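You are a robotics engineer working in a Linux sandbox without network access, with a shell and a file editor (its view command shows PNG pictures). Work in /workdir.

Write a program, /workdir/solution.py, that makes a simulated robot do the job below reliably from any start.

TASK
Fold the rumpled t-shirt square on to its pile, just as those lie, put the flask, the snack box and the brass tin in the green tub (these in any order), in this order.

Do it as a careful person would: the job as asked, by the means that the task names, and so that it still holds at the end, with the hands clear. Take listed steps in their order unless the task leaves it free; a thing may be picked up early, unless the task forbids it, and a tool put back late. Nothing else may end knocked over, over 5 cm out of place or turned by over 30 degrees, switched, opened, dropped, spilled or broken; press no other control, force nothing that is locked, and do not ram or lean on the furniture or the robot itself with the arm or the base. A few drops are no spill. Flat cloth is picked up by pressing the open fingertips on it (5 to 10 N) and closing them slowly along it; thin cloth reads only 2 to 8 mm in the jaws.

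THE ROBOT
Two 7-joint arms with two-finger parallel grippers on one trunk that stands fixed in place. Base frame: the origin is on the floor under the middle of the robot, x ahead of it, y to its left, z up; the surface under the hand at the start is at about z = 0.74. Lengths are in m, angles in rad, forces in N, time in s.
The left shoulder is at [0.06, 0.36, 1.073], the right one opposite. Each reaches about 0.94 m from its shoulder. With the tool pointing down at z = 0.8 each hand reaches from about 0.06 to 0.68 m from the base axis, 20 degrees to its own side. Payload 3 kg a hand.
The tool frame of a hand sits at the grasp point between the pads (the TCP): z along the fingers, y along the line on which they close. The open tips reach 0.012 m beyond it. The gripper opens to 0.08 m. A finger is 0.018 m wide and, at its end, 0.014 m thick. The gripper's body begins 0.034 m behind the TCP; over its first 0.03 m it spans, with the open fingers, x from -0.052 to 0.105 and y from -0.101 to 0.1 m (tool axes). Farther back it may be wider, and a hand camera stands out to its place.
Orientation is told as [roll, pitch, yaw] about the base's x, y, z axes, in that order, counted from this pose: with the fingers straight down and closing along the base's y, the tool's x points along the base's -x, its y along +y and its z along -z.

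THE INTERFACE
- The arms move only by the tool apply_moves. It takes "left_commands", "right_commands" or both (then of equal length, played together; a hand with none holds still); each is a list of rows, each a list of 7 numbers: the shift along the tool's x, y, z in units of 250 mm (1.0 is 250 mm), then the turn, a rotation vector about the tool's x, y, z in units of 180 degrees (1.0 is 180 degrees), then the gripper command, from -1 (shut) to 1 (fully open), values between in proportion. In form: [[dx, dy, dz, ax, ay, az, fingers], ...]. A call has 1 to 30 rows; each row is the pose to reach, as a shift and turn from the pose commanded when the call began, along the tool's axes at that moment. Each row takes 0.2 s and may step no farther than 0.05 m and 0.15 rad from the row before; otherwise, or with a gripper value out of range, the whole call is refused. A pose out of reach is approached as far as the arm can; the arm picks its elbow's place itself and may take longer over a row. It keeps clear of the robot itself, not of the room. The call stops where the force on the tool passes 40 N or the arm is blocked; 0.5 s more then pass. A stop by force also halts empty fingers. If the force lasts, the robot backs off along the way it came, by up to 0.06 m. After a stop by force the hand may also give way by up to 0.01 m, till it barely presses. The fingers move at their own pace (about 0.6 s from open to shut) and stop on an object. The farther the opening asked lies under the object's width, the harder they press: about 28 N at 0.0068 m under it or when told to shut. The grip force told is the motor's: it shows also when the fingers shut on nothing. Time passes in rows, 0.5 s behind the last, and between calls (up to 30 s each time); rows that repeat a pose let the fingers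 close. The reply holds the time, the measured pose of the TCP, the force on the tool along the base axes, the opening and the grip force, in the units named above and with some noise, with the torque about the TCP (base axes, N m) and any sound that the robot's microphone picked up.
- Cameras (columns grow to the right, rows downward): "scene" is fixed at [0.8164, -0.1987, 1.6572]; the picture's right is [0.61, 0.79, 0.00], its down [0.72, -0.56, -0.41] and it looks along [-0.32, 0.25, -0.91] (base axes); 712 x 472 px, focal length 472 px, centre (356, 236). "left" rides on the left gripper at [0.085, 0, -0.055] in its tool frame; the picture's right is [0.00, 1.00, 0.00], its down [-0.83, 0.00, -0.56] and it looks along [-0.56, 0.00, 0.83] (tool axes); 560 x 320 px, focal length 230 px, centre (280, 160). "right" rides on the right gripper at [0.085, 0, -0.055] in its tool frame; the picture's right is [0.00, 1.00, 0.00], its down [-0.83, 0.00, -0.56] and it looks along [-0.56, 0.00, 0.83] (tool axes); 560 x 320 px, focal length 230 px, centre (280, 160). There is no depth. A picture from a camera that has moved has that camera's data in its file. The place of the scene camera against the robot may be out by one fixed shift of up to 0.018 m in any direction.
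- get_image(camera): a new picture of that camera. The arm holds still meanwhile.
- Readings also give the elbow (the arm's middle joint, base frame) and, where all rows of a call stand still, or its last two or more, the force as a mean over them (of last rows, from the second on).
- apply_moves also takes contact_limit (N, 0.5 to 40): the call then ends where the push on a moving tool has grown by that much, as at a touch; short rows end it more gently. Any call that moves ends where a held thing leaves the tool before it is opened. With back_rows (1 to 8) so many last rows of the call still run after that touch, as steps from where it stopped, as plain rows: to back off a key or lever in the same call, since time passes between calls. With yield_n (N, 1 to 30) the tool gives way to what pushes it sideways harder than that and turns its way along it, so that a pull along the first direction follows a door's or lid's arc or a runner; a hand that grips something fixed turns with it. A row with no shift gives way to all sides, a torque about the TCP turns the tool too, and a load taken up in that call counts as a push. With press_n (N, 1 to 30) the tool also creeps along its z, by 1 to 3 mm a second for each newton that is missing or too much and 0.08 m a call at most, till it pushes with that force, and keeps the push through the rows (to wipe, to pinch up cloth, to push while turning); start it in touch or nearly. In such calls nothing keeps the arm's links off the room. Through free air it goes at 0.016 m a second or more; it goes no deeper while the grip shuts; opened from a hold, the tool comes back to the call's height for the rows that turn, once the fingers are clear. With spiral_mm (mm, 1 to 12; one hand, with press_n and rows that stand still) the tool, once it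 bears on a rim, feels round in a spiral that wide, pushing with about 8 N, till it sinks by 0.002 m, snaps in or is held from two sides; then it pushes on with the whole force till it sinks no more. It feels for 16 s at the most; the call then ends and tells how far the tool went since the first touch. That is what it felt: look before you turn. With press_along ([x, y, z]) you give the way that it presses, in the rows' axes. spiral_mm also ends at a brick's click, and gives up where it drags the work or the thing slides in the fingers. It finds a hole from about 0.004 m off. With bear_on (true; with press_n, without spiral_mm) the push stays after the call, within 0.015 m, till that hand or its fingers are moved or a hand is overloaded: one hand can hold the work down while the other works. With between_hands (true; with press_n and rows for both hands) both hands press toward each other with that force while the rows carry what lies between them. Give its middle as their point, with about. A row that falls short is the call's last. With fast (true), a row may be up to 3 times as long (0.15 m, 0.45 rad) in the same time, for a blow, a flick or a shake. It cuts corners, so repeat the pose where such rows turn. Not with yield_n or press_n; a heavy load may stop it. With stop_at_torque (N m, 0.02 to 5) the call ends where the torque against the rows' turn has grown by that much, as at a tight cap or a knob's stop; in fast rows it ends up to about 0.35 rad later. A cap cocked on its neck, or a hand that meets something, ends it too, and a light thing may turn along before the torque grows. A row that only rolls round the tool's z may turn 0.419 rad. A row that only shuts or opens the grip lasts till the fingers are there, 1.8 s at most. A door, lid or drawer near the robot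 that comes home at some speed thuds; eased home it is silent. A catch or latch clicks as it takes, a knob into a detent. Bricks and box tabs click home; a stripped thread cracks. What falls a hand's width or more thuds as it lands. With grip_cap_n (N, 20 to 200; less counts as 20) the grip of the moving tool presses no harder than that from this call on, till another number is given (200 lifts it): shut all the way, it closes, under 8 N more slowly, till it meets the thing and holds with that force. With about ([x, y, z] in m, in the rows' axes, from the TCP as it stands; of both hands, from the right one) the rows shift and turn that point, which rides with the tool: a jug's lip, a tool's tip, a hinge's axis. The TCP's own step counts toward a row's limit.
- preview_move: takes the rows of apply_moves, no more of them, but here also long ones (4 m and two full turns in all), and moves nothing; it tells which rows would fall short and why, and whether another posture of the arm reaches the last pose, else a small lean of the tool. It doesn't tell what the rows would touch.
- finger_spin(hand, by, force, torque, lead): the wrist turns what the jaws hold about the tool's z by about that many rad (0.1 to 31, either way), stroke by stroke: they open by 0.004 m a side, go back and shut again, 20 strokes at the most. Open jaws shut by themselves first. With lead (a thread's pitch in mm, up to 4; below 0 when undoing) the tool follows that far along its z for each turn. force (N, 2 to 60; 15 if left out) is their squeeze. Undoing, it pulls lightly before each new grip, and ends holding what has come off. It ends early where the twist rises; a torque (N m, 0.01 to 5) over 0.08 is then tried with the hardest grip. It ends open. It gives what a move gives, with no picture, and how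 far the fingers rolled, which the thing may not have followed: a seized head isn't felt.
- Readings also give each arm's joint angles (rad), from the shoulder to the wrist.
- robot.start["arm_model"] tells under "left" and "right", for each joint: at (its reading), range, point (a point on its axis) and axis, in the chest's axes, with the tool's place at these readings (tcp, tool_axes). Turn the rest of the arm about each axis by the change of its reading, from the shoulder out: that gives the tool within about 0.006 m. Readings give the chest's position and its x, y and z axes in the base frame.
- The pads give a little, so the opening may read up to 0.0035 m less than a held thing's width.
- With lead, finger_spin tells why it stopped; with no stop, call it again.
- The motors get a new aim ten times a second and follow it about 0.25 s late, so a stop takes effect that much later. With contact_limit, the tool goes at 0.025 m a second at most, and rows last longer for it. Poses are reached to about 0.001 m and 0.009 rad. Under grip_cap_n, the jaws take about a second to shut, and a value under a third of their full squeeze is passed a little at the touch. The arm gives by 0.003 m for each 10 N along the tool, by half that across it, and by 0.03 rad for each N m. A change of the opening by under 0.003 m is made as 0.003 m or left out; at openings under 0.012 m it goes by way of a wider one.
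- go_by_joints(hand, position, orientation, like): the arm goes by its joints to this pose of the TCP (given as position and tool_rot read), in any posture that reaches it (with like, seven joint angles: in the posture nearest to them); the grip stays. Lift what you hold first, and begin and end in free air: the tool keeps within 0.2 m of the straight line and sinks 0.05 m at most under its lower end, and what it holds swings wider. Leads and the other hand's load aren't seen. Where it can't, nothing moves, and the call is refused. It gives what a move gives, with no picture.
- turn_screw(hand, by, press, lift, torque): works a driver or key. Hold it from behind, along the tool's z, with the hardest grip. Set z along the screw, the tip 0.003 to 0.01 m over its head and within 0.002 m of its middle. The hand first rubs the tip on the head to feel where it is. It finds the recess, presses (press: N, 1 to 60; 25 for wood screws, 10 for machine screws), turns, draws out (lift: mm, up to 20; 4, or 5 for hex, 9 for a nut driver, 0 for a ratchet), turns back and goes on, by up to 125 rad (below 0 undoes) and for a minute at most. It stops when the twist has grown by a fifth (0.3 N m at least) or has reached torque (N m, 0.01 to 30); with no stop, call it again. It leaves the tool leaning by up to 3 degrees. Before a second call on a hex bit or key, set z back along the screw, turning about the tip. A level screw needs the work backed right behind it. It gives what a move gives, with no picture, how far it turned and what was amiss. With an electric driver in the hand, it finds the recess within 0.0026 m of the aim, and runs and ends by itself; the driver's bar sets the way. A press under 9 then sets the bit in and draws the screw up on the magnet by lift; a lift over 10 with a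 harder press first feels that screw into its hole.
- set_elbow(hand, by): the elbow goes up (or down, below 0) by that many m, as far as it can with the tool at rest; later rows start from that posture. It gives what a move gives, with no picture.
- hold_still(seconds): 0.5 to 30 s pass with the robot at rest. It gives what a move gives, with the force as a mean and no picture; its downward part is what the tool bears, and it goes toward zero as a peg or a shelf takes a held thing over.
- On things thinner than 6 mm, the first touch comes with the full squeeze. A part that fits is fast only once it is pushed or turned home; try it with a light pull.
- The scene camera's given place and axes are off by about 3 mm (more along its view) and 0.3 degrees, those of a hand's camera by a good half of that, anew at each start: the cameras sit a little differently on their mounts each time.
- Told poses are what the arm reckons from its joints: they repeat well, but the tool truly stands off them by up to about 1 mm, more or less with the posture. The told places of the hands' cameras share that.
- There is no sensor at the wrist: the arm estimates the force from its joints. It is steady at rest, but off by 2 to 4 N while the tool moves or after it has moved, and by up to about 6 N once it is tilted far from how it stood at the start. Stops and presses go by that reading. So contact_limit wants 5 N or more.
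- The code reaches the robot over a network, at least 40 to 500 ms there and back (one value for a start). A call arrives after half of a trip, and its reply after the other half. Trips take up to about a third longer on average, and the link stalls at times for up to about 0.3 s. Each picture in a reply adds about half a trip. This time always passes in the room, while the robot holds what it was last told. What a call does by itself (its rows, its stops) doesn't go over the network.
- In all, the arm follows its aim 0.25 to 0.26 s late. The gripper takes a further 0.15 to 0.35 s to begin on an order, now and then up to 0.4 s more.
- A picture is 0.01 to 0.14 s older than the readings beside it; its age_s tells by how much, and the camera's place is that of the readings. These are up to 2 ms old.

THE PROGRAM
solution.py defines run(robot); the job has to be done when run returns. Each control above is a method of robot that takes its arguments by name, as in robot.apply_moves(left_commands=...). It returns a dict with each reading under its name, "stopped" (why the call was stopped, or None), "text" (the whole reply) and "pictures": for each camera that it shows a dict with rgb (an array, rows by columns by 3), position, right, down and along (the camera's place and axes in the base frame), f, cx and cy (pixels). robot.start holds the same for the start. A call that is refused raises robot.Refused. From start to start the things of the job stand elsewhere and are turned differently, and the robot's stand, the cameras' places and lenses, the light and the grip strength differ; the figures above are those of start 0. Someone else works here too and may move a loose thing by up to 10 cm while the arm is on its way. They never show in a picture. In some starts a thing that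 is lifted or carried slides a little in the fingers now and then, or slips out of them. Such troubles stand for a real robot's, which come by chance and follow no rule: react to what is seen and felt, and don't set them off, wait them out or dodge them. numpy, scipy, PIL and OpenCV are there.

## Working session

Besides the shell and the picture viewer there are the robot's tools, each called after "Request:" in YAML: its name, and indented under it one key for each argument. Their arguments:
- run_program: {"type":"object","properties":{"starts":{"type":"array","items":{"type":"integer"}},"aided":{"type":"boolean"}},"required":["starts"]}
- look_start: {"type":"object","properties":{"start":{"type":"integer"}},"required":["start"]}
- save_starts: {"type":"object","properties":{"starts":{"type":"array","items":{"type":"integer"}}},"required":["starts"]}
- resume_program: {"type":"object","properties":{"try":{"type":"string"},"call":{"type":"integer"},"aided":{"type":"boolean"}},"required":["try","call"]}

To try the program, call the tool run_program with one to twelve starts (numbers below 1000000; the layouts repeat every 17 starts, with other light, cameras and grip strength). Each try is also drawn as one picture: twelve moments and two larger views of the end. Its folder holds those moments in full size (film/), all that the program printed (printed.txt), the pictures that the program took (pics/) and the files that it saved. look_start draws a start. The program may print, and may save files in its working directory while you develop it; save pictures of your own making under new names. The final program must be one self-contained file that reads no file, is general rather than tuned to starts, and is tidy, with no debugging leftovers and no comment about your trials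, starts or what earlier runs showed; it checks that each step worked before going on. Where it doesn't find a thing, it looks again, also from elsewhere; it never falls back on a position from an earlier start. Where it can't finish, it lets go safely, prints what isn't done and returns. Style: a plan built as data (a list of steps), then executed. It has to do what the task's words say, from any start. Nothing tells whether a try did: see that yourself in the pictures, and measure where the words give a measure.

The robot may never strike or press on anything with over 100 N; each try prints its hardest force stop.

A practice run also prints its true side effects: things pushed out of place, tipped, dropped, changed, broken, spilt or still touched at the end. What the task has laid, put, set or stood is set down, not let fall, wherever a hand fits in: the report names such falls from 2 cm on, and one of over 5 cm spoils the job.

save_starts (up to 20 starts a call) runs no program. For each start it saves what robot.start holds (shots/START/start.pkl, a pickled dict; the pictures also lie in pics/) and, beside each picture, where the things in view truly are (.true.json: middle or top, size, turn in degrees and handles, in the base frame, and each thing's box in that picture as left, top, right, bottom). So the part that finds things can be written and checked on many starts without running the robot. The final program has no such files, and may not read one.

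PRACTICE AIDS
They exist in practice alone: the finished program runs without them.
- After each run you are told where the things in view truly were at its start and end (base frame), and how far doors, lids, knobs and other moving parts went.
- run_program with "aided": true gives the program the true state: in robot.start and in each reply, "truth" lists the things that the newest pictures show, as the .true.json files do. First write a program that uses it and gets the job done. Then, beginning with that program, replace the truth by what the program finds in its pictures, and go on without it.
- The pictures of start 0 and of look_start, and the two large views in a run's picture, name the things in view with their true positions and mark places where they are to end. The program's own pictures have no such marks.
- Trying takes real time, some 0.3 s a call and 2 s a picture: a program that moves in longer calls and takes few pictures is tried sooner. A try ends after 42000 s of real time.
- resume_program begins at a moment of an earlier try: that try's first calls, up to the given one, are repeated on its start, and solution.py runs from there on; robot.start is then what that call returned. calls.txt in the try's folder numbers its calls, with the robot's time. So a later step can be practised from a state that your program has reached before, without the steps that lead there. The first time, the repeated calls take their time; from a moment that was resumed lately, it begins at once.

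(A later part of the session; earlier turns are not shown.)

```bash
cd /workdir && cat src/4_things.py
```

```text
# ---------------------------------------------------------------------------------------------
# Handling the rigid things.
# ---------------------------------------------------------------------------------------------

# height: of the TCP over the thing's foot; width: between the pads; opening: on the way in
Grasp = namedtuple("Grasp", "height width opening squeeze")
FULL_GRIP, LIGHT_GRIP = 200, 20
GRASPS = {"tub": Grasp(0.028, 0.004, 0.04, FULL_GRIP),
          "flask": Grasp(0.108, 0.05, WIDE_OPEN, FULL_GRIP),
          "snack box": Grasp(0.026, 0.053, WIDE_OPEN, LIGHT_GRIP),
          "brass tin": Grasp(0.028, 0.054, WIDE_OPEN, FULL_GRIP)}
TUB_FLOOR = TABLE + 0.005
# along and across the tub; a second place is taken where a neighbour crowds the first
PLACES_IN_TUB = {"snack box": [(-0.035, 0.027)], "brass tin": [(0.035, -0.044), (0.041, -0.049)],
                 "flask": [(0.05, 0.035), (0.055, 0.043)]}
SURVEY = {"right": [(x, -0.5) for x in (0.38, 0.52, 0.66, 0.80)],
          "left": [(x, 0.08) for x in (0.38, 0.52, 0.66, 0.80)]}
SMALL_THINGS = ("flask", "snack box", "brass tin")
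# a flask on its side is gripped as high as one that stood on this floor
FALLEN = TABLE + 0.028 - GRASPS["flask"].height
PILE_STAND = Box(np.array([0.52, -0.145]), -0.3, KINDS["pile"].sides)
PUSH_STEP = 0.023
# the pushing hand's lean, the best first, and the height of its tips; it leans further back from
# a loaded pile, to spare the shirt on top
BARE_PUSHES = ((0.25, 0.006), (0.12, 0.006), (0.02, 0.006))
LOADED_PUSHES = ((0.38, 0.004), (0.25, 0.006), (0.12, 0.006))
SHARPEST_BEND = 4.0


def lie_on(pile):
    """How a shirt lies on the pile."""
    return Lie(pile.centre + 0.1 * unit(pile.heading), pile.heading + np.pi)


def steered(start, goal, side):
    """Centres and headings on a bend, a straight and a bend that take a pushed box toward a goal.

    The box moves square to one of its sides: `side` quarter turns from its heading.
    """
    error = goal.centre - start.centre
    bend = SHARPEST_BEND * np.linspace(0, length(error), 3 + int(length(error) / PUSH_STEP))
    turn = np.clip(wrap(goal.heading - start.heading), -bend[-1], bend[-1])
    least, most = np.maximum(-bend, turn - bend[::-1]), np.minimum(bend, turn + bend[::-1])
    headings = start.heading + np.clip(np.linspace(-1, 1, 201)[:, None], least, most)
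    steps = unit((headings[:, 1:] + headings[:, :-1]) / 2 + side * QUARTER)
    tracks = np.cumsum(np.moveaxis(steps, 0, -1), axis=1)
    k = np.argmax(tracks[:, -1] @ error / length(tracks[:, -1]))
    scale = tracks[k, -1] @ error / length(tracks[k, -1]) ** 2
    return start.centre + scale * np.vstack([[0, 0], tracks[k]]), headings[k]


class Bench:
    """The table with the rigid things on it."""

    def __init__(self, rig):
        self.rig = rig
        self.low = self.high = None
        self.things, self.homes, self.floors = {}, {}, {}
        self.overview, self.shirt = [], None
        self.chance = np.random.default_rng(0)

    def note(self, name, box, floor=TABLE):
        self.things[name], self.floors[name] = box, floor
        self.rig.obstacles[name] = (box, floor + KINDS[name].height)

    def all_but(self, *names):
        """The other things on the table, the shirt included, with the heights of their tops."""
        shapes = dict(self.rig.obstacles)
        if self.shirt:
            shapes["shirt"] = (self.shirt, TABLE + 0.075)
        return [(name, *shape) for name, shape in shapes.items() if name not in names]

    def look_over(self, shift=0.0):
        return [picture for hand, spots in SURVEY.items()
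                for picture in self.rig.look_down(np.array(spots) + [0, shift], 0.5, [hand])]

    def survey(self):
        pictures = self.overview
        for shift in (0.0, 0.12, -0.12):
            pictures += self.look_over(shift)
            table = find_table(pictures)
            found = {name: find_thing(pictures, name) for name in KINDS}
            missing = [name for name, shape in dict(found, table=table).items() if shape is None]
            if not missing:
                break
        else:
            raise Trouble("could not find: " + ", ".join(missing))
        self.low, self.high = table
        self.rig.wall = self.high[0] + 0.02
        for name, box in found.items():
            self.note(name, box)
        self.face_pile()

    def face_pile(self):
        """Let the pile's heading point to the end at which its collars lie."""
        pile, top = self.see("pile"), TABLE + KINDS["pile"].height
        picture, = self.rig.look_down([pile.centre], 0.42)
        headings = pile.heading + np.array([0, np.pi])
        lies = [lie_on(pile._replace(heading=heading)) for heading in headings]
        contrasts = [find_collar(picture, lie, top)[0] for lie in lies]
        self.note("pile", pile._replace(heading=wrap(headings[np.argmax(contrasts)])))

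    def spot(self, name, pictures):
        """Take note of where the pictures show a thing. Tells whether they do."""
        fallen = find_fallen_flask(pictures) if name == "flask" else None
        floor, heading = max(self.floors[name], TABLE), self.things[name].heading
        box = find_thing(pictures, name, floor)
        if fallen:
            self.note(name, fallen, FALLEN)
        elif box:
            heading += wrap(box.heading - heading, np.pi)
            self.note(name, box._replace(heading=heading), floor)
        return bool(fallen or box)

    def see(self, name):
        """Look at a thing from right above; if it is not there, all round that place."""
        top = max(self.floors[name] - TABLE, 0) + KINDS[name].height
        height = top + (0.28 if name in SMALL_THINGS else 0.36)
        for _ in range(3):
            last = self.things[name].centre
            around = last + np.outer([-0.14, 0, 0.14], [1, 0])
            if not (self.spot(name, self.rig.look_down([last], height, period=QUARTER))
                    or self.spot(name, self.rig.look_down(around, 0.5))
                    or self.spot(name, self.look_over())):
                raise Trouble(f"the {name} is not to be seen")
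            if length(self.things[name].centre - last) < 0.03:
                break
        return self.things[name]

    def busy_areas(self):
        """Where the shirt is worked on, and where the pile and the pushing hand pass."""
        far, pile = max(0.88, self.low[0] + 0.53), self.things["pile"]
        centres, headings = steered(pile, self.pile_stand(), 1)
        return [Box(np.array([(self.low[0] + far) / 2, 0.02]), 0.0, (far - self.low[0], 0.64)),
                Box(pile.centre - [0, 0.08], pile.heading, (0.28, 0.3)),
                *(Box(centre, heading, (0.28, 0.24))
                  for centre, heading in zip(centres[::3], headings[::3]))]

    def pile_stand(self):
        """Where both hands reach the pile, turned so that one is not right behind the other."""
        x, y = PILE_STAND.centre
        return PILE_STAND._replace(centre=np.array([max(x, self.low[0] + 0.1), y]))

    def room_at(self, name, heading, centres, areas, ignore=()):
        """How much room a thing would have at each of the centres."""
        rim = Box(np.zeros(2), heading, KINDS[name].sides).rim()
        rims = centres[:, None] + np.vstack([rim, rim / 2, [0, 0]])
        room = np.min([area.gap(rims).min(axis=1) for area in areas], axis=0, initial=1.0)
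        room -= 0.05 * (name == "flask")
        for other, box, _ in self.all_but(name, *ignore):
            spare = 0.07 if "flask" in (name, other) else 0.035
            room = np.minimum(room, box.gap(rims).min(axis=1) - spare)
        return room

    def free_spots(self, name, areas, ignore=(), both_hands=False):
        """Places on the table for a thing, the best first."""
        axes = [np.arange(low, high, 0.015) for low, high in zip(self.low, self.high)]
        centres = np.array(list(itertools.product(*axes)))
        spans = np.array([length(centres - arm.shoulder[:2]) for arm in self.rig.arms.values()])
        span = (spans.max(axis=0) if both_hands else spans.min(axis=0)) - 0.07 * (name == "tub")
        effort = 0.3 * span if both_hands else 0.03 * length(centres - self.things[name].centre)
        spots = []
        first = self.homes.get(name, self.things[name]).heading
        squared = first + wrap(np.array([0, QUARTER]) - first, np.pi)
        for heading in squared if name == "tub" else [first]:
            half = Box(np.zeros(2), heading, KINDS[name].sides).rim().max(axis=0)
            inset = half - 0.015 if name == "tub" else np.full(2, 0.05)
            fits = ((centres > self.low + inset)
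                    & (centres < self.high - inset - [0.05, 0])).all(axis=1)
            fits &= (span > 0.33) & (span < 0.85) & (length(centres) > 0.38)
            room = self.room_at(name, heading, centres, areas, ignore)
            cost = effort + 0.9 * np.maximum(0, span - 0.76) - np.minimum(room, 0.05)
            spots += [(cost[k], Box(centres[k], heading, KINDS[name].sides))
                      for k in np.flatnonzero(fits & (room > -0.02))]
        kept = []
        for _, box in sorted(spots, key=lambda spot: spot[0]):
            if len(kept) < 8 and all(length(box.centre - other.centre) > 0.06 for other in kept):
                kept.append(box)
        return kept

    def holds(self, name, hand):
        """Ways of gripping a thing: the place of the TCP from its middle, and the yaw."""
        box = self.things[name]
        if name == "tub":
            walls = [(box.heading + k * QUARTER, box.sides[k % 2] / 2 - 0.004) for k in range(4)]
            return [(out * unit(angle), yaw, 5 * (out - 0.08)) for angle, out in walls
                    for yaw in usable_yaws(hand, angle + QUARTER, np.pi)]
        is_round = name != "snack box" and self.floors[name] != FALLEN
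        yaws = usable_yaws(hand, 0.0, 0.49) if is_round else usable_yaws(hand, box.heading, np.pi)
        return [(np.zeros(2), yaw, 0.0) for yaw in yaws]

    def carry_heights(self, name, line):
        """How high the thing's foot has to be along a line, to pass over what is in the way."""
        radius = length(KINDS[name].sides) / 2 + 0.025
        heights = np.full(len(line), TABLE + 0.025)
        for _, box, top in self.all_but(name):
            heights = np.maximum(heights, np.where(box.gap(line) < radius, top + 0.025, 0))
        return ndimage.maximum_filter1d(heights, 3, mode="nearest")

    def carrying(self, name, line, floor, hold, lean, turn):
        """The legs of a carry along a line: over, down, across, down again and away.

        A flask that has fallen over is tipped upright on the way.
        """
        grasp, (offset, yaw, _) = GRASPS[name], hold
        tipping = (self.floors[name] == FALLEN) * QUARTER * np.cos(yaw - self.things[name].heading)
        above = grasp.height + 0.025 * lean * (name == "tub")
        path = np.array([way(xy + spun(offset, part * turn), z + above, yaw + part * turn,
                             (part * tipping - lean) * unit(yaw + part * turn), 0.0)
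                         for (*xy, z), part in zip(line, np.linspace(0, 1, len(line)))])
        hover = np.array([KINDS[name].height - grasp.height + 0.095, 0.04, 0.02, 0])[:, None]
        take, put = np.tile(path[0], (4, 1)), np.tile(path[-1], (4, 1))
        take[:, 2], put[:, 2] = self.floors[name] + above, floor + above
        take[:, :3] -= hover * axes_of(path[0])[:, 2]
        put[:, :3] -= hover * axes_of(path[-1])[:, 2]
        take[:, 6], put[:3, 6] = grasp.opening, grasp.width + 0.014
        across = np.vstack([path, put[3] + [0, 0, 0.025, 0, 0, 0, 0]])
        return [take[:1], take[1:], across, put[3:], put[2::-1]]

    def plan_carry(self, name, goal, floor, misses):
        """The best way of taking a thing to a goal. After misses, other ways get a chance."""
        box, in_tub = self.things[name], floor != TABLE
        if name == "tub":
            period, leans = 2 * np.pi, (0, 0.25, 0.5)
        elif in_tub and name != "flask":
            period, leans = np.pi, (0, 0.15, -0.15)
        else:
            period, leans = QUARTER, (0, 0.25, -0.2, 0.5, 0.75)
        count = 3 + int(length(goal.centre - box.centre) / 0.04)
        line = np.linspace(box.centre, goal.centre, count)
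        line = np.c_[line, self.carry_heights(name, line)]
        choices = []
        for hand in HANDS:
            shoulder = self.rig.arms[hand].shoulder[:2]
            if max(length(xy - shoulder) for xy in (box.centre, goal.centre)) > 0.97:
                continue
            options = []
            for hold, lean in itertools.product(self.holds(name, hand), leans):
                start = box.heading if name in ("tub", "snack box") else hold[1]
                turns = wrap(goal.heading - start, period) + period * np.arange(-2, 3)
                for turn in turns[np.abs(turns) < 2.4]:
                    cost = hold[2] + 2.5 * abs(lean) + 0.3 * abs(turn)
                    cost += min(misses, 3) * self.chance.random()
                    options.append(Option(self.carrying(name, line, floor, hold, lean, turn), cost))
            choices.append(self.rig.choose({hand: options}, (name, "tub") if in_tub else (name,)))
        return min(choices, key=lambda choice: choice.cost, default=Choice({}, {}, np.inf))

    def aim_again(self, name, hand, legs):
        """From right over a small thing, look again and mend the legs. False if it has moved."""
        floor, planned = self.floors[name], self.things[name]
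        box = find_thing([self.rig.picture(hand)], name, floor)
        if box is None:
            return False
        self.note(name, box, floor)
        turn = wrap(box.heading - planned.heading, np.pi) * (name == "snack box")
        if length(box.centre - planned.centre) > 0.015 or abs(turn) > 0.2:
            return False
        for pose in (*legs[0], *legs[1], legs[2][0]):
            pose[:2] += box.centre - planned.centre
            pose[3] += turn
        return self.rig.move({hand: legs[0]})

    def carry(self, name, choice, floor):
        """Take a thing up and set it down. Tells whether it stayed in the hand all the way."""
        rig, grasp = self.rig, GRASPS[name]
        (hand, legs), = choice.legs.items()
        rig.begin(choice)
        if name != "tub" and self.floors[name] != FALLEN and not self.aim_again(name, hand, legs):
            return False
        held = rig.play(choice, 1, contact_limit=10)
        if held:
            rig.move({hand: [rig.changed(hand, opening=0.0)]}, grip_cap_n=grasp.squeeze)
            held = 0.6 * grasp.width - 0.0017 < rig.width(hand) < grasp.width + 0.005
        if not held:
            rig.move({hand: [rig.changed(hand, opening=grasp.opening), legs[0][0]]},
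                     grip_cap_n=FULL_GRIP)
            return False
        box, take, set_down = self.things[name], legs[1][-1], legs[3][0][2] - 0.002
        self.homes.setdefault(name, box)
        arrived = rig.play(choice, 2, step=0.016 if name == "flask" else 0.03)
        turn = rig.aim[hand][3] - take[3]
        centre = rig.aim[hand][:2] + spun(box.centre - take[:2], turn)
        if not arrived:
            set_down, floor = set_down + TABLE - floor, TABLE
        if rig.width(hand) > grasp.width / 3:
            down = rig.changed(hand, (0, 0, set_down - rig.aim[hand][2]))
            rig.move({hand: [down]}, contact_limit=6)
        else:
            arrived = False
        rig.move({hand: [rig.changed(hand, opening=legs[4][0][6])]})
        rig.move({hand: [rig.changed(hand, legs[4][-1][:3] - legs[3][0][:3])]},
                 grip_cap_n=FULL_GRIP)
        self.note(name, Box(centre, box.heading + turn, box.sides), floor)
        return arrived

    def bring(self, name, goals_of, floor=TABLE, tolerance=0.03):
        """Bring a thing to the first of its goals that can be reached, and see that it is there.

        Where no single carry does that with ease, it is first set down where both hands reach it.
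        """
        self.see(name)
        relays = 0
        for misses in range(8):
            goal, choice = self.first_carry(name, goals_of(), floor, misses)
            if choice.cost > TOO_COSTLY * 0.7 and relays < 2:
                relays += 1
                spots = self.free_spots(name, [], both_hands=True)
                _, relay = self.first_carry(name, spots, TABLE, misses)
                if relay.cost < min(choice.cost, TOO_COSTLY):
                    self.carry(name, relay, TABLE)
                    self.see(name)
                    continue
            if choice.cost > TOO_COSTLY:
                raise Trouble(f"no safe way to carry the {name}")
            arrived = self.carry(name, choice, floor)
            miss = length(self.see(name).centre - goal.centre)
            if arrived and miss < tolerance and self.floors[name] != FALLEN:
                return
        raise Trouble(f"the {name} did not get to its place")

    def first_carry(self, name, goals, floor, misses):
        """The first goal that a carry reaches with ease; else the one that it reaches best."""
        best = (None, Choice({}, {}, np.inf))
        for goal in goals:
            choice = self.plan_carry(name, goal, floor, misses)
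            if choice.cost < best[1].cost:
                best = (goal, choice)
            if choice.cost < TOO_COSTLY / 2:
                break
        return best

    def clear_room(self):
        """Set the tub and the small things aside, out of the way of the shirt and the pile."""
        def room(name, areas):
            box = self.things[name]
            return self.room_at(name, box.heading, box.centre[None], areas)[0]

        busy = self.busy_areas()
        for_tub = [self.things["tub"]] + self.free_spots("tub", busy, SMALL_THINGS)[:1]
        kept_clear = busy + [box._replace(sides=np.add(box.sides, 0.07)) for box in for_tub]
        waiting = [name for name in SMALL_THINGS if room(name, kept_clear) < 0.01] + ["tub"]
        troubles = {}
        for name in waiting * 2:
            if name in waiting:
                areas = busy if name == "tub" else kept_clear
                try:
                    self.bring(name, partial(self.free_spots, name, areas))
                    waiting.remove(name)
                except Trouble as trouble:
                    troubles[name] = trouble
        for name in waiting:
            if room(name, busy) < 0:
                raise troubles[name]

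    def put_tub_back(self):
        home = self.homes.get("tub")
        if home is None:
            return
        if self.shirt and self.shirt.gap(home.rim()).min() < 0:
            raise Trouble("the shirt lies where the tub stood")
        self.bring("tub", lambda: [home], tolerance=0.015)

    def put_in_tub(self, name):
        def goals():
            tub = self.see("tub")
            centres = tub.centre + spun(PLACES_IN_TUB[name], tub.heading)
            return [Box(centre, tub.heading + QUARTER, KINDS[name].sides) for centre in centres]

        self.bring(name, goals, TUB_FLOOR, tolerance=0.015)

    def fetch_pile(self):
        self.homes.setdefault("pile", self.see("pile"))
        self.slide_pile(self.pile_stand(), 0.035)

    def put_pile_back(self):
        if "pile" in self.homes:
            self.slide_pile(self.homes["pile"], 0.025)

    def slide_pile(self, goal, tolerance):
        """Push the pile over the table with the two open fingertips of one hand."""
        rig, pile = self.rig, self.things["pile"]
        for _ in range(10):
            askew = abs(wrap(goal.heading - pile.heading))
            if length(goal.centre - pile.centre) < tolerance and askew < 0.2:
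                return
            end, choice = self.plan_push(pile, goal)
            rig.begin(choice)
            if rig.play(choice, 1, contact_limit=10) and rig.play(choice, 2, step=0.007):
                rig.play(choice, 3, step=0.014)
            (hand, legs), = choice.legs.items()
            shortfall = (legs[3][-1] - rig.aim[hand])[:2]
            self.note("pile", end._replace(centre=end.centre - shortfall), self.floors["pile"])
            rig.move({hand: rig.aim[hand] + legs[4] - legs[3][-1]})
            pile = self.see("pile")
        raise Trouble("the pile did not get to its place")

    def plan_push(self, pile, goal):
        """The longest push toward the goal that a hand makes with ease, and where it ends."""
        along, across = spun(goal.centre - pile.centre, -pile.heading)
        side = int(np.sign(across)) if 2 * abs(across) > abs(along) else 2 * int(along < 0)
        centres, headings = steered(pile, goal, side)
        loaded = self.floors["pile"] > TABLE
        stances, pushes = list(enumerate(LOADED_PUSHES if loaded else BARE_PUSHES)), []
        for count in sorted({min(count, len(centres)) for count in (16, 11, 7)}, reverse=True):
            rows = np.r_[0, 0, 1:count, count - 1, count - 1]
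            normals = headings[rows] + side * QUARTER
            ahead = unit(normals).T
            gaps = np.r_[0.035, 0.035, np.full(count - 1, 0.01), 0.035, 0.035]
            xy = centres[rows] - (pile.sides[side % 2] / 2 + gaps[:, None]) * ahead
            for hand in HANDS:
                options = []
                yaws = usable_yaws(hand, normals[0], np.pi)
                for yaw, (rank, (lean, low)) in itertools.product(yaws, stances):
                    heights = np.r_[0.08, np.full(count, low), 0.012, 0.08]
                    ways = tips_at(xy, heights, yaw + normals - normals[0], lean * ahead, WIDE_OPEN)
                    camera_over_shirt = loaded and np.cos(yaw - normals[0]) < 0
                    cost = rank ** (1 + loaded) + 2 * camera_over_shirt
                    options.append(Option(np.split(ways, [1, 2, 3, -2]), cost))
                end = Box(centres[count - 1], headings[count - 1], pile.sides)
                pushes.append((end, self.rig.choose({hand: options}, ("pile",))))
            if min(choice.cost for _, choice in pushes) < 2.5:
                break
        return min(pushes, key=lambda push: push[1].cost)
```

```bash
cd /workdir && cat src/1_arms.py; cat src/2_sight.py
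```

```text
"""Fold a rumpled t-shirt on to its pile, then put a flask, a snack box and a tin in a tub."""
import itertools
from collections import namedtuple
from functools import partial

import cv2
import numpy as np
from scipy import ndimage
from scipy.spatial.transform import Rotation

TABLE = 0.74
HANDS = ("left", "right")
SIDE = {"left": 1, "right": -1}
QUARTER = np.pi / 2
WIDE_OPEN = 0.08


class Trouble(Exception):
    """A step did not work out."""


def unit(angle):
    return np.array([np.cos(angle), np.sin(angle)])


def bearing(vector):
    return np.arctan2(vector[1], vector[0])


def wrap(angle, period=2 * np.pi):
    return (angle + period / 2) % period - period / 2


def length(vectors):
    return np.linalg.norm(vectors, axis=-1)


def spun(vectors, angle):
    return np.asarray(vectors) @ np.array([unit(angle), unit(angle + QUARTER)])


class Box(namedtuple("Box", "centre heading sides")):
    """A rectangle on the table. Its first side runs along the heading."""

    def gap(self, xy):
        """Distance of points from the rectangle, below zero inside it."""
        over = np.abs(spun(xy - self.centre, -self.heading)) - np.asarray(self.sides) / 2
        return length(np.maximum(over, 0)) + np.minimum(over.max(axis=-1), 0)

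    def rim(self, margin=0.0):
        """The corners and the middles of the sides, in order."""
        ring = np.array([[1, 1], [0, 1], [-1, 1], [-1, 0], [-1, -1], [0, -1], [1, -1], [1, 0]])
        return self.centre + spun(ring * (np.asarray(self.sides) / 2 + margin), self.heading)


# ---------------------------------------------------------------------------------------------
# Poses and kinematics. A "way" is [x, y, z, yaw, tilt x, tilt y, opening]: the tool points down,
# is turned by yaw and is then tipped so that the fingers point along the tilt vector.
# ---------------------------------------------------------------------------------------------

FINGERS_DOWN = np.diag([-1.0, 1.0, -1.0])
CAMERA_ON_TOOL = np.array([0.085, 0.0, -0.055])
HAND_CORNERS = np.array([[x, y, -0.034] for x in (-0.035, 0.035) for y in (-0.101, 0.101)]
                        + [[-0.052, 0, -0.034], [0.105, 0.02, -0.034], [0.105, -0.02, -0.034]])
HAND_BALLS = np.array([[0, y, -0.074, 0.04] for y in (-0.068, -0.034, 0, 0.034, 0.068)]
                      + [[0, y, -0.003, 0.015] for y in (-0.042, 0.042)]
                      + [[0.085, 0, -0.055, 0.028], [0, 0, -0.125, 0.05], [0, 0, -0.18, 0.052],
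                         [0, 0, -0.24, 0.052], [0.06, 0, -0.13, 0.03]])
# share of the way from the elbow to the wrist, offset along the wrist's axis, radius
ARM_BALLS = np.array([[0, 0, 0.07], [0.25, 0, 0.06], [0.45, 0.02, 0.055], [0.65, 0.07, 0.035],
                      [0.82, 0.08, 0.04], [1, 0.075, 0.055], [1, 0, 0.05]])
BALL_RADII = np.r_[HAND_BALLS[:, 3], ARM_BALLS[:, 2], 0.075]


def way(xy, z, yaw=0.0, tilt=(0.0, 0.0), opening=WIDE_OPEN):
    return np.array([xy[0], xy[1], z, yaw, tilt[0], tilt[1], opening], float)


def axes_of(ways):
    """The tool's axes, as the columns of a matrix, for each way."""
    flat = np.reshape(ways, (-1, 7))
    zero = np.zeros(len(flat))
    tilt = Rotation.from_rotvec(np.c_[flat[:, 5], -flat[:, 4], zero])
    yaw = Rotation.from_rotvec(np.c_[zero, zero, flat[:, 3]])
    return ((tilt * yaw).as_matrix() @ FINGERS_DOWN).reshape(np.shape(ways)[:-1] + (3, 3))


def way_of(position, axes, like):
    """The way of a measured pose, with the opening of `like` and the yaw nearest to its yaw."""
    fingers = axes[:, 2]
    tilt = fingers[:2] * np.arccos(np.clip(-fingers[2], -1, 1)) / max(length(fingers[:2]), 1e-9)
    level = Rotation.from_rotvec([-tilt[1], tilt[0], 0]).as_matrix() @ axes
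    yaw = like[3] + wrap(bearing(-level[:2, 0]) - like[3])
    return way(position, position[2], yaw, tilt, like[6])


def tips_at(xy, height, yaw, tilt, opening):
    """Ways that have the fingertips over xy, their lowest corner that high over the table."""
    poses = np.zeros(np.shape(height) + (7,))
    poses[..., :2], poses[..., 2], poses[..., 3], poses[..., 4:6] = xy, TABLE + height, yaw, tilt
    poses[..., 6] = opening
    axes = axes_of(poses)
    poses[..., :3] -= 0.012 * axes[..., 2]
    poses[..., 2] += np.abs(axes[..., 2, :2]) @ [0.009, opening / 2 + 0.014]
    return poses


def subdivided(paths, step, turn):
    """Paths of equally many ways, filled in alike so that no step is too long. First ways go."""
    filled = {hand: [] for hand in paths}
    for k in range(1, next(iter(paths.values())).shape[-2]):
        gaps = {hand: path[..., k, :] - path[..., k - 1, :] for hand, path in paths.items()}
        need = max(max(length(gap[..., :3]).max() / step, length(gap[..., 3:6]).max() / turn)
                   for gap in gaps.values())
        count = max(1, int(np.ceil(need - 1e-6)))
        for hand, path in paths.items():
            for i in range(count):
                point = path[..., k, :] - gaps[hand] * (count - 1 - i) / count
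                point[..., 6] = path[..., k, 6]
                filled[hand].append(point)
    return {hand: np.stack(points, axis=-2) for hand, points in filled.items()}


def least_gap(first, second):
    """How near two arms come to each other, given the tracks of their balls."""
    squares = ((first ** 2).sum(axis=2)[:, :, None] + (second ** 2).sum(axis=2)[:, None]
               - 2 * first @ second.transpose(0, 2, 1))
    return (np.sqrt(np.abs(squares.min(axis=0))) - BALL_RADII - BALL_RADII[:, None]).min()


class Arm:
    """Kinematics of one arm, for many postures at once."""

    def __init__(self, model, chest):
        self.rest = np.array(model["at"])
        self.low, self.high = np.array(model["range"]).T
        self.points = np.array(model["point"]) + chest
        self.axes = np.array(model["axis"])
        self.tcp = np.array(model["tcp"]) + chest
        self.tool = np.array(model["tool_axes"]).T
        self.shoulder = self.points[0]

    def forward(self, joints):
        """Joint points, joint axes, TCP and tool axes."""
        count = len(joints)
        spins = Rotation.from_rotvec(((joints - self.rest)[..., None] * self.axes).reshape(-1, 3))
        spins = spins.as_matrix().reshape(count, 7, 3, 3)
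        turn, shift = np.tile(np.eye(3), (count, 1, 1)), np.zeros((count, 3))
        points, axes = np.empty((2, count, 7, 3))
        for k in range(7):
            points[:, k] = turn @ self.points[k] + shift
            axes[:, k] = turn @ self.axes[k]
            turn = turn @ spins[:, k]
            shift = points[:, k] - turn @ self.points[k]
        return points, axes, turn @ self.tcp + shift, turn @ self.tool

    def follow(self, joints, ways, rounds=2):
        """The postures that the least joint motion leads to, and what they miss the ways by."""
        goal = axes_of(ways)
        for done in range(rounds + 1):
            points, axes, tcp, tool = self.forward(joints)
            twist = Rotation.from_matrix(goal @ tool.transpose(0, 2, 1)).as_rotvec()
            error = np.c_[ways[:, :3] - tcp, 0.3 * twist]
            if done == rounds:
                return joints, length(error)
            columns = np.concatenate([np.cross(axes, tcp[:, None] - points), 0.3 * axes], axis=2)
            square = columns.transpose(0, 2, 1) @ columns + 2e-5 * np.eye(6)
            change = (columns @ np.linalg.solve(square, error[..., None]))[..., 0]
            change /= np.maximum(1, np.abs(change).max(axis=1, keepdims=True) / 0.5)
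            joints = np.clip(joints + change, self.low, self.high)

    def posture(self, ways, swivel):
        """Postures at the ways with the elbow up, and swung aside by `swivel`."""
        azimuth = np.arctan2(ways[:, 1] - self.shoulder[1], ways[:, 0] - self.shoulder[0])
        sense = np.sign(self.axes[0, 2])
        joints = np.tile([0.0, 0.15, 0.0, 2.05, 0.0, 0.95, 0.0], (len(ways), 1))
        joints[:, 0], joints[:, 2] = sense * azimuth - swivel, swivel
        joints[:, 6] = np.clip(sense * (azimuth - ways[:, 3]), self.low[6], self.high[6])
        return self.follow(joints, ways, rounds=8)[0]

    def balls(self, joints):
        """Centres of the balls that stand for the arm, and the hand's lowest corners."""
        points, axes, tcp, tool = self.forward(joints)
        elbow, wrist = points[:, 3:4], points[:, 5:6]
        inward = -np.sign(self.shoulder[1]) * axes[:, 5:6]
        forearm = elbow + ARM_BALLS[:, :1] * (wrist - elbow) + ARM_BALLS[:, 1:2] * inward
        hand = tcp[:, None] + HAND_BALLS[:, :3] @ tool.transpose(0, 2, 1)
        corners = tcp[:, None] + HAND_CORNERS @ tool.transpose(0, 2, 1)
        return np.concatenate([hand, forearm, (self.shoulder + elbow) / 2], axis=1), corners

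    def rehearse(self, joints, paths, obstacles, wall):
        """For each path: a cost of strain and of nearness to the room, and the balls' track.

        Strain counts little once the hand has opened for the last time.
        """
        cost, track = np.zeros(len(joints)), []
        last_held = max(np.flatnonzero(paths[0, :, 6] == 0), default=paths.shape[1])
        for k in range(paths.shape[1]):
            before = joints
            joints, miss = self.follow(joints, paths[:, k])
            balls, corners = self.balls(joints)
            margin = np.minimum(joints - self.low, self.high - joints).min(axis=1)
            strain = (np.maximum(0, miss - 0.001) / 0.0005 + np.maximum(0, 0.25 - margin) / 0.03
                      + np.maximum(0, 0.95 - joints[:, 3]) / 0.05
                      + np.maximum(0, np.abs(joints - before).max(axis=1) - 0.45) / 0.1)
            room = np.min([corners[..., 2].min(axis=1) - TABLE,
                           (balls[:, 8:, 2] - BALL_RADII[8:]).min(axis=1) - TABLE,
                           wall - (balls[..., 0] + BALL_RADII).max(axis=1)], axis=0)
            for box, top in obstacles:
                for points, radii in ((balls, BALL_RADII), (corners, 0.0)):
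                    aside = np.maximum(box.gap(points[..., :2]), 0)
                    gap = np.hypot(aside, np.maximum(points[..., 2] - top, 0)) - radii
                    room = np.minimum(room, gap.min(axis=1))
            weight = 0.15 if k > last_held + 3 else 1.0
            cost = np.maximum(cost, weight * strain + np.maximum(0, 0.008 - room) / 0.0008)
            track.append(balls)
        return cost, np.stack(track, axis=1)

    def reach_tilt(self, ways):
        """The tilt to add, away from the shoulder or toward it, that keeps the wrist in range."""
        flat = ways.reshape(-1, 7)
        out = flat[:, :2] - self.shoulder[:2]
        span = length(out)[:, None]
        out = out / span
        extra = np.linspace(-0.6, 1.2, 91)
        lean = (flat[:, 4:6] * out).sum(axis=1)[:, None] + extra
        ahead = span - 0.207 * np.sin(lean) - 0.088 * np.cos(lean)
        above = flat[:, 2:3] - self.shoulder[2] + 0.207 * np.cos(lean) - 0.088 * np.sin(lean)
        excess = np.maximum(0, np.hypot(ahead, above) - 0.685) + np.maximum(0, 0.27 - ahead)
        best = extra[np.argmin(100 * excess + np.abs(extra), axis=1)]
        return (best[:, None] * out).reshape(ways.shape[:-1] + (2,))


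# ---------------------------------------------------------------------------------------------
# The robot: moves that are rehearsed on the model first, and pictures.
# ---------------------------------------------------------------------------------------------

HOME = {"left": np.array([0.50, 0.34, 1.03]), "right": np.array([0.50, -0.34, 1.03])}
SWIVELS = (0.0, -0.7, 0.7)
SWINGS = (0.0, 0.75)
TOO_COSTLY = 10.0
VIEWING_RINGS = ((0.25, 0.95), (0.33, 0.8), (0.41, 0.69), (0.48, 0.58))

Option = namedtuple("Option", "legs cost")
# postures: a working arm's joints at its home; for an idle arm, how far it is swung out
Choice = namedtuple("Choice", "legs postures cost")


def usable_yaws(hand, yaw, period):
    """The yaws, alike but for whole periods, that the hand's wrist can take at its home."""
    yaws = yaw + period * np.arange(-24, 25)
    return yaws[(-SIDE[hand] * yaws > -1.9) & (-SIDE[hand] * yaws < 3.65)]


class Rig:
    """Moves the hands along ways. Between jobs each hand waits at its home."""

    def __init__(self, robot):
        self.robot = robot
        self.reading = robot.start
        chest = np.array(robot.start["chest position"])
        self.arms = {hand: Arm(robot.start["arm_model"][hand], chest) for hand in HANDS}
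        self.aim = {hand: way((0, 0), 0, opening=self.width(hand)) for hand in HANDS}
        self.swung = dict.fromkeys(HANDS, 0.0)
        self.obstacles = {}
        self.wall = np.inf
        for hand in HANDS:
            self.aim[hand] = self.measured(hand)

    def width(self, hand):
        return self.reading[hand + "_width"]

    def force(self, hand):
        return np.array(self.reading[hand + "_wrist_force"])

    def joints(self, hand):
        return np.array(self.reading[hand + "_joint angles"])

    def measured(self, hand):
        turn = Rotation.from_euler("xyz", self.reading[hand + "_tool_rot"])
        position = np.array(self.reading[hand + "_position"])
        return way_of(position, turn.as_matrix() @ FINGERS_DOWN, self.aim[hand])

    def picture(self, camera):
        return self.robot.get_image(camera=camera)["pictures"][camera]

    def move(self, paths, step=0.045, **options):
        """Play the hands' ways together. Tells whether the moves ran to their end."""
        paths = {hand: np.vstack([self.aim[hand], path]) for hand, path in paths.items()}
        rows = subdivided(paths, step, 0.135)
        for first in range(0, len(next(iter(rows.values()))), 30):
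            parts = {hand: ways[first:first + 30] for hand, ways in rows.items()}
            commands = {hand + "_commands": self.commands(hand, ways)
                        for hand, ways in parts.items()}
            self.reading = self.robot.apply_moves(**commands, **options)
            ended = bool(self.reading["stopped"])
            for hand, ways in parts.items():
                self.aim[hand] = ways[-1].copy()
                miss = self.measured(hand) - ways[-1]
                ended |= bool(length(miss[:3]) > 0.012 or length(miss[3:6]) > 0.1)
            if ended:
                for hand in parts:
                    self.aim[hand] = self.measured(hand)
                return False
        return True

    def commands(self, hand, ways):
        axes = axes_of(self.aim[hand])
        shifts = (ways[:, :3] - self.aim[hand][:3]) @ axes / 0.25
        turns = Rotation.from_matrix(axes.T @ axes_of(ways)).as_rotvec() / np.pi
        return np.c_[shifts, turns, np.clip(ways[:, 6] / 0.04 - 1, -1, 1)].tolist()

    def changed(self, hand, shift=(0, 0, 0), opening=None):
        """The hand's present way, shifted or with another opening."""
        pose = self.aim[hand].copy()
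        pose[:3] += shift
        pose[6] = pose[6] if opening is None else opening
        return pose

    def raised(self, hand, pose):
        """Ways that lead from a pose up and over to the hand's home."""
< truncated lines 322-339 >
... parts = np.linspace(self.swung[hand], swing, 4)[1:]
            self.move({hand: [self.waiting(hand, part) for part in parts]})
            self.swung[hand] = swing

    def go_home(self, hands=HANDS):
        away = [hand for hand in hands
                if not self.swung[hand] and length(self.aim[hand][:3] - HOME[hand]) > 0.01]
        if away and not self.move({hand: self.raised(hand, self.aim[hand]) for hand in away}):
            for hand in away:
                apart = self.aim[hand][:3] - self.aim[HANDS[hand == "left"]][:3]
                self.move({hand: [self.changed(hand, 0.06 * apart / length(apart))]})
            for hand in away:
                if not self.move({hand: self.raised(hand, self.aim[hand])}):
                    home = way(HOME[hand], HOME[hand][2])
                    self.take_posture(hand, home, self.arms[hand].posture(home[None], 0)[0])

    def ranked(self, hand, options, ways, obstacles):
        """The hand's best options, each as cost, legs, first posture and the track of its balls."""
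        arm = self.arms[hand]
        index, swivel = (grid.ravel() for grid in np.meshgrid(np.arange(len(options)), SWIVELS))
        joints = arm.posture(ways[index, 0], swivel)
        cost, track = arm.rehearse(joints, ways[index, 1:], obstacles, self.wall)
        cost += np.array([option.cost for option in options])[index] + 0.3 * np.abs(swivel)
        order = np.argsort(cost)[:max(1, np.count_nonzero(cost < TOO_COSTLY))]
        return [(cost[k], options[index[k]].legs, joints[k], track[k].astype(np.float32))
                for k in order]

    def choose(self, options, ignore=()):
        """Of each hand's options, the legs and first posture that strain least and keep clear."""
        obstacles = [shape for name, shape in self.obstacles.items() if name not in ignore]
        paths = {}
        for hand, listed in options.items():
            ways = np.array([np.vstack(option.legs) for option in listed])
            way_in = self.raised(hand, ways[:, 0])[:, [1, 1, 0]]
            paths[hand] = np.concatenate([way_in, ways, self.raised(hand, ways[:, -1])], axis=1)
        ranks = {hand: self.ranked(hand, options[hand], ways, obstacles)
                 for hand, ways in subdivided(paths, 0.06, 0.3).items()}
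        for hand in set(HANDS) - set(options):
            arm = self.arms[hand]
            ranks[hand] = [(0.3 * abs(swing - self.swung[hand]), None, swing,
                            arm.balls(arm.posture(self.waiting(hand, swing)[None], 0))[0])
                           for swing in SWINGS]
        least, best = np.inf, None
        for left, right in itertools.product(ranks["left"], ranks["right"]):
            if left[0] + right[0] < least:
                gap = least_gap(left[3], right[3])
                cost = left[0] + right[0] + max(0, (0.055 - gap) / 0.006, (0.04 - gap) / 0.001)
                if cost < least:
                    least, best = cost, dict(zip(HANDS, (left, right)))
        return Choice({hand: best[hand][1] for hand in options},
                      {hand: best[hand][2] for hand in HANDS}, least)

    def begin(self, choice):
        """Bring both hands home, an idle one out of the way, and start on the choice."""
        if choice.cost > TOO_COSTLY:
            raise Trouble("no safe way for the arms")
        self.go_home()
        for hand in HANDS:
            self.swing_out(hand, 0.0 if hand in choice.legs else choice.postures[hand])
        self.enter(choice)

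    def enter(self, choice):
        """Take up the chosen postures at home, and go to the first way of the first leg."""
        paths = {}
        for hand, legs in choice.legs.items():
            up, home = self.raised(hand, legs[0][0])
            self.take_posture(hand, home, choice.postures[hand])
            paths[hand] = [up, legs[0][0]]
        if not self.move(paths):
            raise Trouble("an arm was stopped on its way")

    def take_posture(self, hand, home, joints):
        """Bring the hand home in a posture. One that the robot refuses is approached in stages."""
        home = np.r_[home[:6], self.aim[hand][6]]
        if np.abs(joints - self.joints(hand))[:6].max() < 0.15:
            self.move({hand: [home]})
        elif not self.go_by_joints(hand, home, joints):
            self.move({hand: [home]})
            for share in (0.5, 1.0):
                self.go_by_joints(hand, home, share * joints + (1 - share) * self.joints(hand))
        if length(self.measured(hand)[:3] - home[:3]) > 0.012:
            self.aim[hand] = self.measured(hand)
            raise Trouble(f"the {hand} arm was stopped on its way")

    def go_by_joints(self, hand, home, joints):
        try:
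            self.reading = self.robot.go_by_joints(
                hand=hand, position=home[:3].tolist(), orientation=[0.0, 0.0, float(wrap(home[3]))],
                like=joints.tolist())
        except self.robot.Refused:
            return False
        self.aim[hand] = home.copy()
        return True

    def play(self, choice, leg, **options):
        return self.move({hand: legs[leg] for hand, legs in choice.legs.items()}, **options)

    def look_down(self, spots, height, hands=HANDS, period=np.pi):
        """Pictures of the spots from above, by the hand that gets there best."""
        choices = []
        for hand in hands:
            out = np.array(spots) - self.arms[hand].shoulder[:2]
            span = length(out)[:, None]
            options = []
            for yaw, ring in itertools.product(usable_yaws(hand, 0.0, period), VIEWING_RINGS):
                aside = out / span * (span - np.clip(span, *ring))
                tilts = aside / height - 0.43 * unit(yaw)
                ways = np.array([way(xy, TABLE + height, yaw, tilt)
                                 for xy, tilt in zip(spots - aside, tilts)])
                ways[:, :3] -= axes_of(ways) @ CAMERA_ON_TOOL
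                cost = abs(yaw - self.aim[hand][3]) / 4 + 6 * length(aside).max() / height
                options.append(Option([pose[None] for pose in ways], cost))
            choices.append(self.choose({hand: options}))
        choice = min(choices, key=lambda option: option.cost)
        hand, = choice.legs
        self.begin(choice)
        pictures = [self.picture(hand)]
        for leg in range(1, len(spots)):
            self.play(choice, leg)
            pictures.append(self.picture(hand))
        return pictures


# ---------------------------------------------------------------------------------------------
# Finding the table and the rigid things.
# ---------------------------------------------------------------------------------------------

COLOURS = {"yellow": (27, 60, 0.48), "green": (95, 160, 0.3), "red": (-12, 21, 0.52),
           "blue": (211, 240, 0.47), "table": (172, 228, 0.1)}
ROWS_ABOVE_FINGERS = 210
TABLE_DEPTH = 0.72

# patch: length and width of the coloured top; coloured: how far down the colour reaches
Kind = namedtuple("Kind", "colour patch coloured sides height")
KINDS = {"tub": Kind("green", (0.20, 0.17), 0.05, (0.20, 0.17), 0.05),
         "flask": Kind("blue", (0.034, 0.034), 0.02, (0.05, 0.05), 0.135),
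         "snack box": Kind("red", (0.088, 0.053), 0.0, (0.088, 0.053), 0.036),
         "brass tin": Kind("yellow", (0.048, 0.047), 0.04, (0.054, 0.054), 0.044),
         "pile": Kind("yellow", (0.216, 0.178), 0.03, (0.229, 0.189), 0.042)}


def colour_mask(picture, colour):
    low, high, saturation = COLOURS[colour]
    smooth = cv2.GaussianBlur(np.ascontiguousarray(picture["rgb"]), (0, 0), 0.7)
    hsv = cv2.cvtColor(smooth, cv2.COLOR_RGB2HSV_FULL)
    hue = (hsv[..., 0] * (360 / 256) - low) % 360
    return (hue <= high - low) & (hsv[..., 1] > 255 * saturation) & (hsv[..., 2] > 14)


def on_plane(picture, pixels, z):
    """Where the pixels' rays meet a level plane."""
    across = (pixels[:, :1] + 0.5 - picture["cx"]) / picture["f"]
    below = (pixels[:, 1:] + 0.5 - picture["cy"]) / picture["f"]
    rays = across * picture["right"] + below * picture["down"] + np.array(picture["along"])
    eye = np.array(picture["position"])
    return eye[:2] + rays[:, :2] * (z - eye[2]) / np.minimum(rays[:, 2:], -1e-3)


def in_picture(picture, xy, z):
    """Column and row at which the points show."""
    rays = np.concatenate([xy, np.full(xy.shape[:-1] + (1,), z)], axis=-1) - picture["position"]
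    scale = picture["f"] / np.maximum(rays @ picture["along"], 1e-3)
    return (picture["cx"] - 0.5 + scale * (rays @ picture["right"]),
            picture["cy"] - 0.5 + scale * (rays @ picture["down"]))


def whole_blobs(picture, colour, rows=ROWS_ABOVE_FINGERS):
    """Outlines of the patches of a colour that the picture's edges do not cut."""
    mask = colour_mask(picture, colour)[:rows].astype(np.uint8)
    mask = cv2.morphologyEx(mask, cv2.MORPH_OPEN, np.ones((3, 3), np.uint8))
    mask = cv2.morphologyEx(mask, cv2.MORPH_CLOSE, np.ones((3, 3), np.uint8))
    outlines = cv2.findContours(mask, cv2.RETR_EXTERNAL, cv2.CHAIN_APPROX_NONE)[0]
    return [outline[:, 0] for outline in outlines if len(outline) > 16 and outline.min() > 0
            and (outline[:, 0].max(axis=0) < np.array(mask.shape[::-1]) - 1).all()]


def top_face(picture, outline, top, depth):
    """The least rectangle round the top of an upright thing whose outline includes its sides."""
    eye = np.array(picture["position"])
    angles = np.arange(720) * np.pi / 360
    reach = ((on_plane(picture, outline, top) - eye[:2]) @ unit(angles)).max(axis=0)
    reach = np.where(reach > 0, reach, reach * (1 + depth / (eye[2] - top))).reshape(4, -1)
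    sides = reach[:2] + reach[2:]
    k = np.argmin(sides.prod(axis=0))
    shift = (reach[:2, k] - reach[2:, k]) / 2
    centre = eye[:2] + shift[0] * unit(angles[k]) + shift[1] * unit(angles[k] + QUARTER)
    heading = angles[k] + QUARTER * (sides[1, k] > sides[0, k])
    return Box(centre, wrap(heading, np.pi), np.sort(sides[:, k])[::-1])


def find_thing(pictures, name, floor=TABLE, rows=ROWS_ABOVE_FINGERS):
    """The best match for a rigid thing in the pictures, or None."""
    kind, matches = KINDS[name], []
    top = floor + kind.height
    for picture in pictures:
        eye = np.array(picture["position"])
        for outline in whole_blobs(picture, kind.colour, rows):
            box = top_face(picture, outline, top, kind.coloured)
            error = np.abs(box.sides / kind.patch - 1).max()
            slant = length(box.centre - eye[:2]) / (eye[2] - top)
            bare_pile = name == "pile" and floor == TABLE
            if bare_pile:
                area = cv2.contourArea(on_plane(picture, outline, top).astype(np.float32))
                error += 3 * max(0, 0.92 - area / box.sides.prod())
            if error < (0.2 if bare_pile else 0.45) and slant < 1.5:
                matches.append((error + 0.3 * slant, len(matches), box._replace(sides=kind.sides)))
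    return min(matches)[2] if matches else None


def find_fallen_flask(pictures):
    """The shoulder of a flask that lies on its side, headed toward its cap, or None."""
    z, matches = TABLE + 0.03, []
    headings = np.arange(120) * np.pi / 60
    strips = np.dstack(np.meshgrid(np.linspace(-0.11, -0.04, 8), [-0.033, -0.018, 0.018, 0.033]))
    for picture in pictures:
        warmth = np.log((picture["rgb"][..., 0] + 1.0) / (picture["rgb"][..., 2] + 1.0))
        for colour in ("red", "yellow", "green"):
            warmth[colour_mask(picture, colour)] = np.median(warmth)
        for outline in whole_blobs(picture, "blue"):
            cap, sides, _ = cv2.minAreaRect(on_plane(picture, outline, z).astype(np.float32))
            slant = length(cap - np.array(picture["position"][:2])) / (picture["position"][2] - z)
            if min(sides) < 0.036 and 0.026 < max(sides) < 0.045 and slant < 0.7:
                u, v = in_picture(picture, cap + np.array([spun(strips, h) for h in headings]), z)
                shades = ndimage.map_coordinates(warmth, [v, u], order=1, mode="nearest").mean(2)
                body = np.abs(shades[:, [1, 2]] - shades[:, [0, 3]]).min(axis=1)
                heading = headings[body.argmax()]
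                if body.max() > 0.1:
                    shoulder = Box(cap - 0.02 * unit(heading), heading, KINDS["flask"].sides)
                    matches.append((slant, len(matches), shoulder))
    return min(matches)[2] if matches else None


class Map:
    """The table as seen from straight above, put together from pictures."""

    def __init__(self, pictures, low, high, cell, z=TABLE + 0.003):
        self.low, self.cell = np.array(low, float), cell
        self.shape = tuple(np.round((np.array(high) - low) / cell).astype(int))
        self.points = self.low + cell * np.stack(np.indices(self.shape), axis=-1)
        self.seen = np.zeros(self.shape, bool)
        self.views = []
        nearest = np.full(self.shape, np.inf)
        for picture in pictures:
            u, v = in_picture(picture, self.points, z)
            distance = length(self.points - picture["position"][:2])
            better = (distance < nearest) & (v > 0) & (v < ROWS_ABOVE_FINGERS) \
                & (u > 0) & (u < picture["rgb"].shape[1] - 1)
            nearest[better] = distance[better]
            self.seen |= better
            self.views.append((picture, u.astype(np.float32), v.astype(np.float32), better))

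    def layer(self, values_of):
        layer = np.zeros(self.shape, np.float32)
        for picture, u, v, where in self.views:
            values = values_of(picture).astype(np.float32)
            layer[where] = cv2.remap(values, u, v, cv2.INTER_LINEAR)[where]
        return layer

    def coloured(self, colour):
        return self.layer(lambda picture: colour_mask(picture, colour)) > 0.5

    def cells(self, xy):
        return (np.asarray(xy) - self.low) / self.cell

    def sample(self, layer, xy):
        return ndimage.map_coordinates(layer.astype(np.float32), self.cells(xy).T, order=1)

    def filled(self, polygon):
        image = np.zeros(self.shape, np.uint8)
        if len(polygon) > 2:
            corners = np.round(16 * self.cells(polygon)[:, ::-1]).astype(np.int32)
            cv2.fillPoly(image, [corners], 1, shift=4)
        return image.view(bool)


def find_table(pictures):
    """The table's low and high corner, from its near, left and right edges."""
    plan = Map(pictures, (0.1, -1.3), (0.9, 0.8), 0.005, TABLE)
    labels, _ = ndimage.label(ndimage.binary_opening(plan.coloured("table"), iterations=3))
    top = (labels > 0) & (np.bincount(labels.ravel())[labels] * plan.cell ** 2 > 0.03)
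    if not top.any():
        return None
    near = np.percentile(top.argmax(axis=0)[top.any(axis=0)], 30)
    rows = top[top.any(axis=1)]
    right = np.percentile(rows.argmax(axis=1), 30)
    left = top.shape[1] - 1 - np.percentile(rows[:, ::-1].argmax(axis=1), 30)
    low, high = plan.low + plan.cell * np.array([[near, right], [near, left]])
    return low, high + [TABLE_DEPTH, 0]
```

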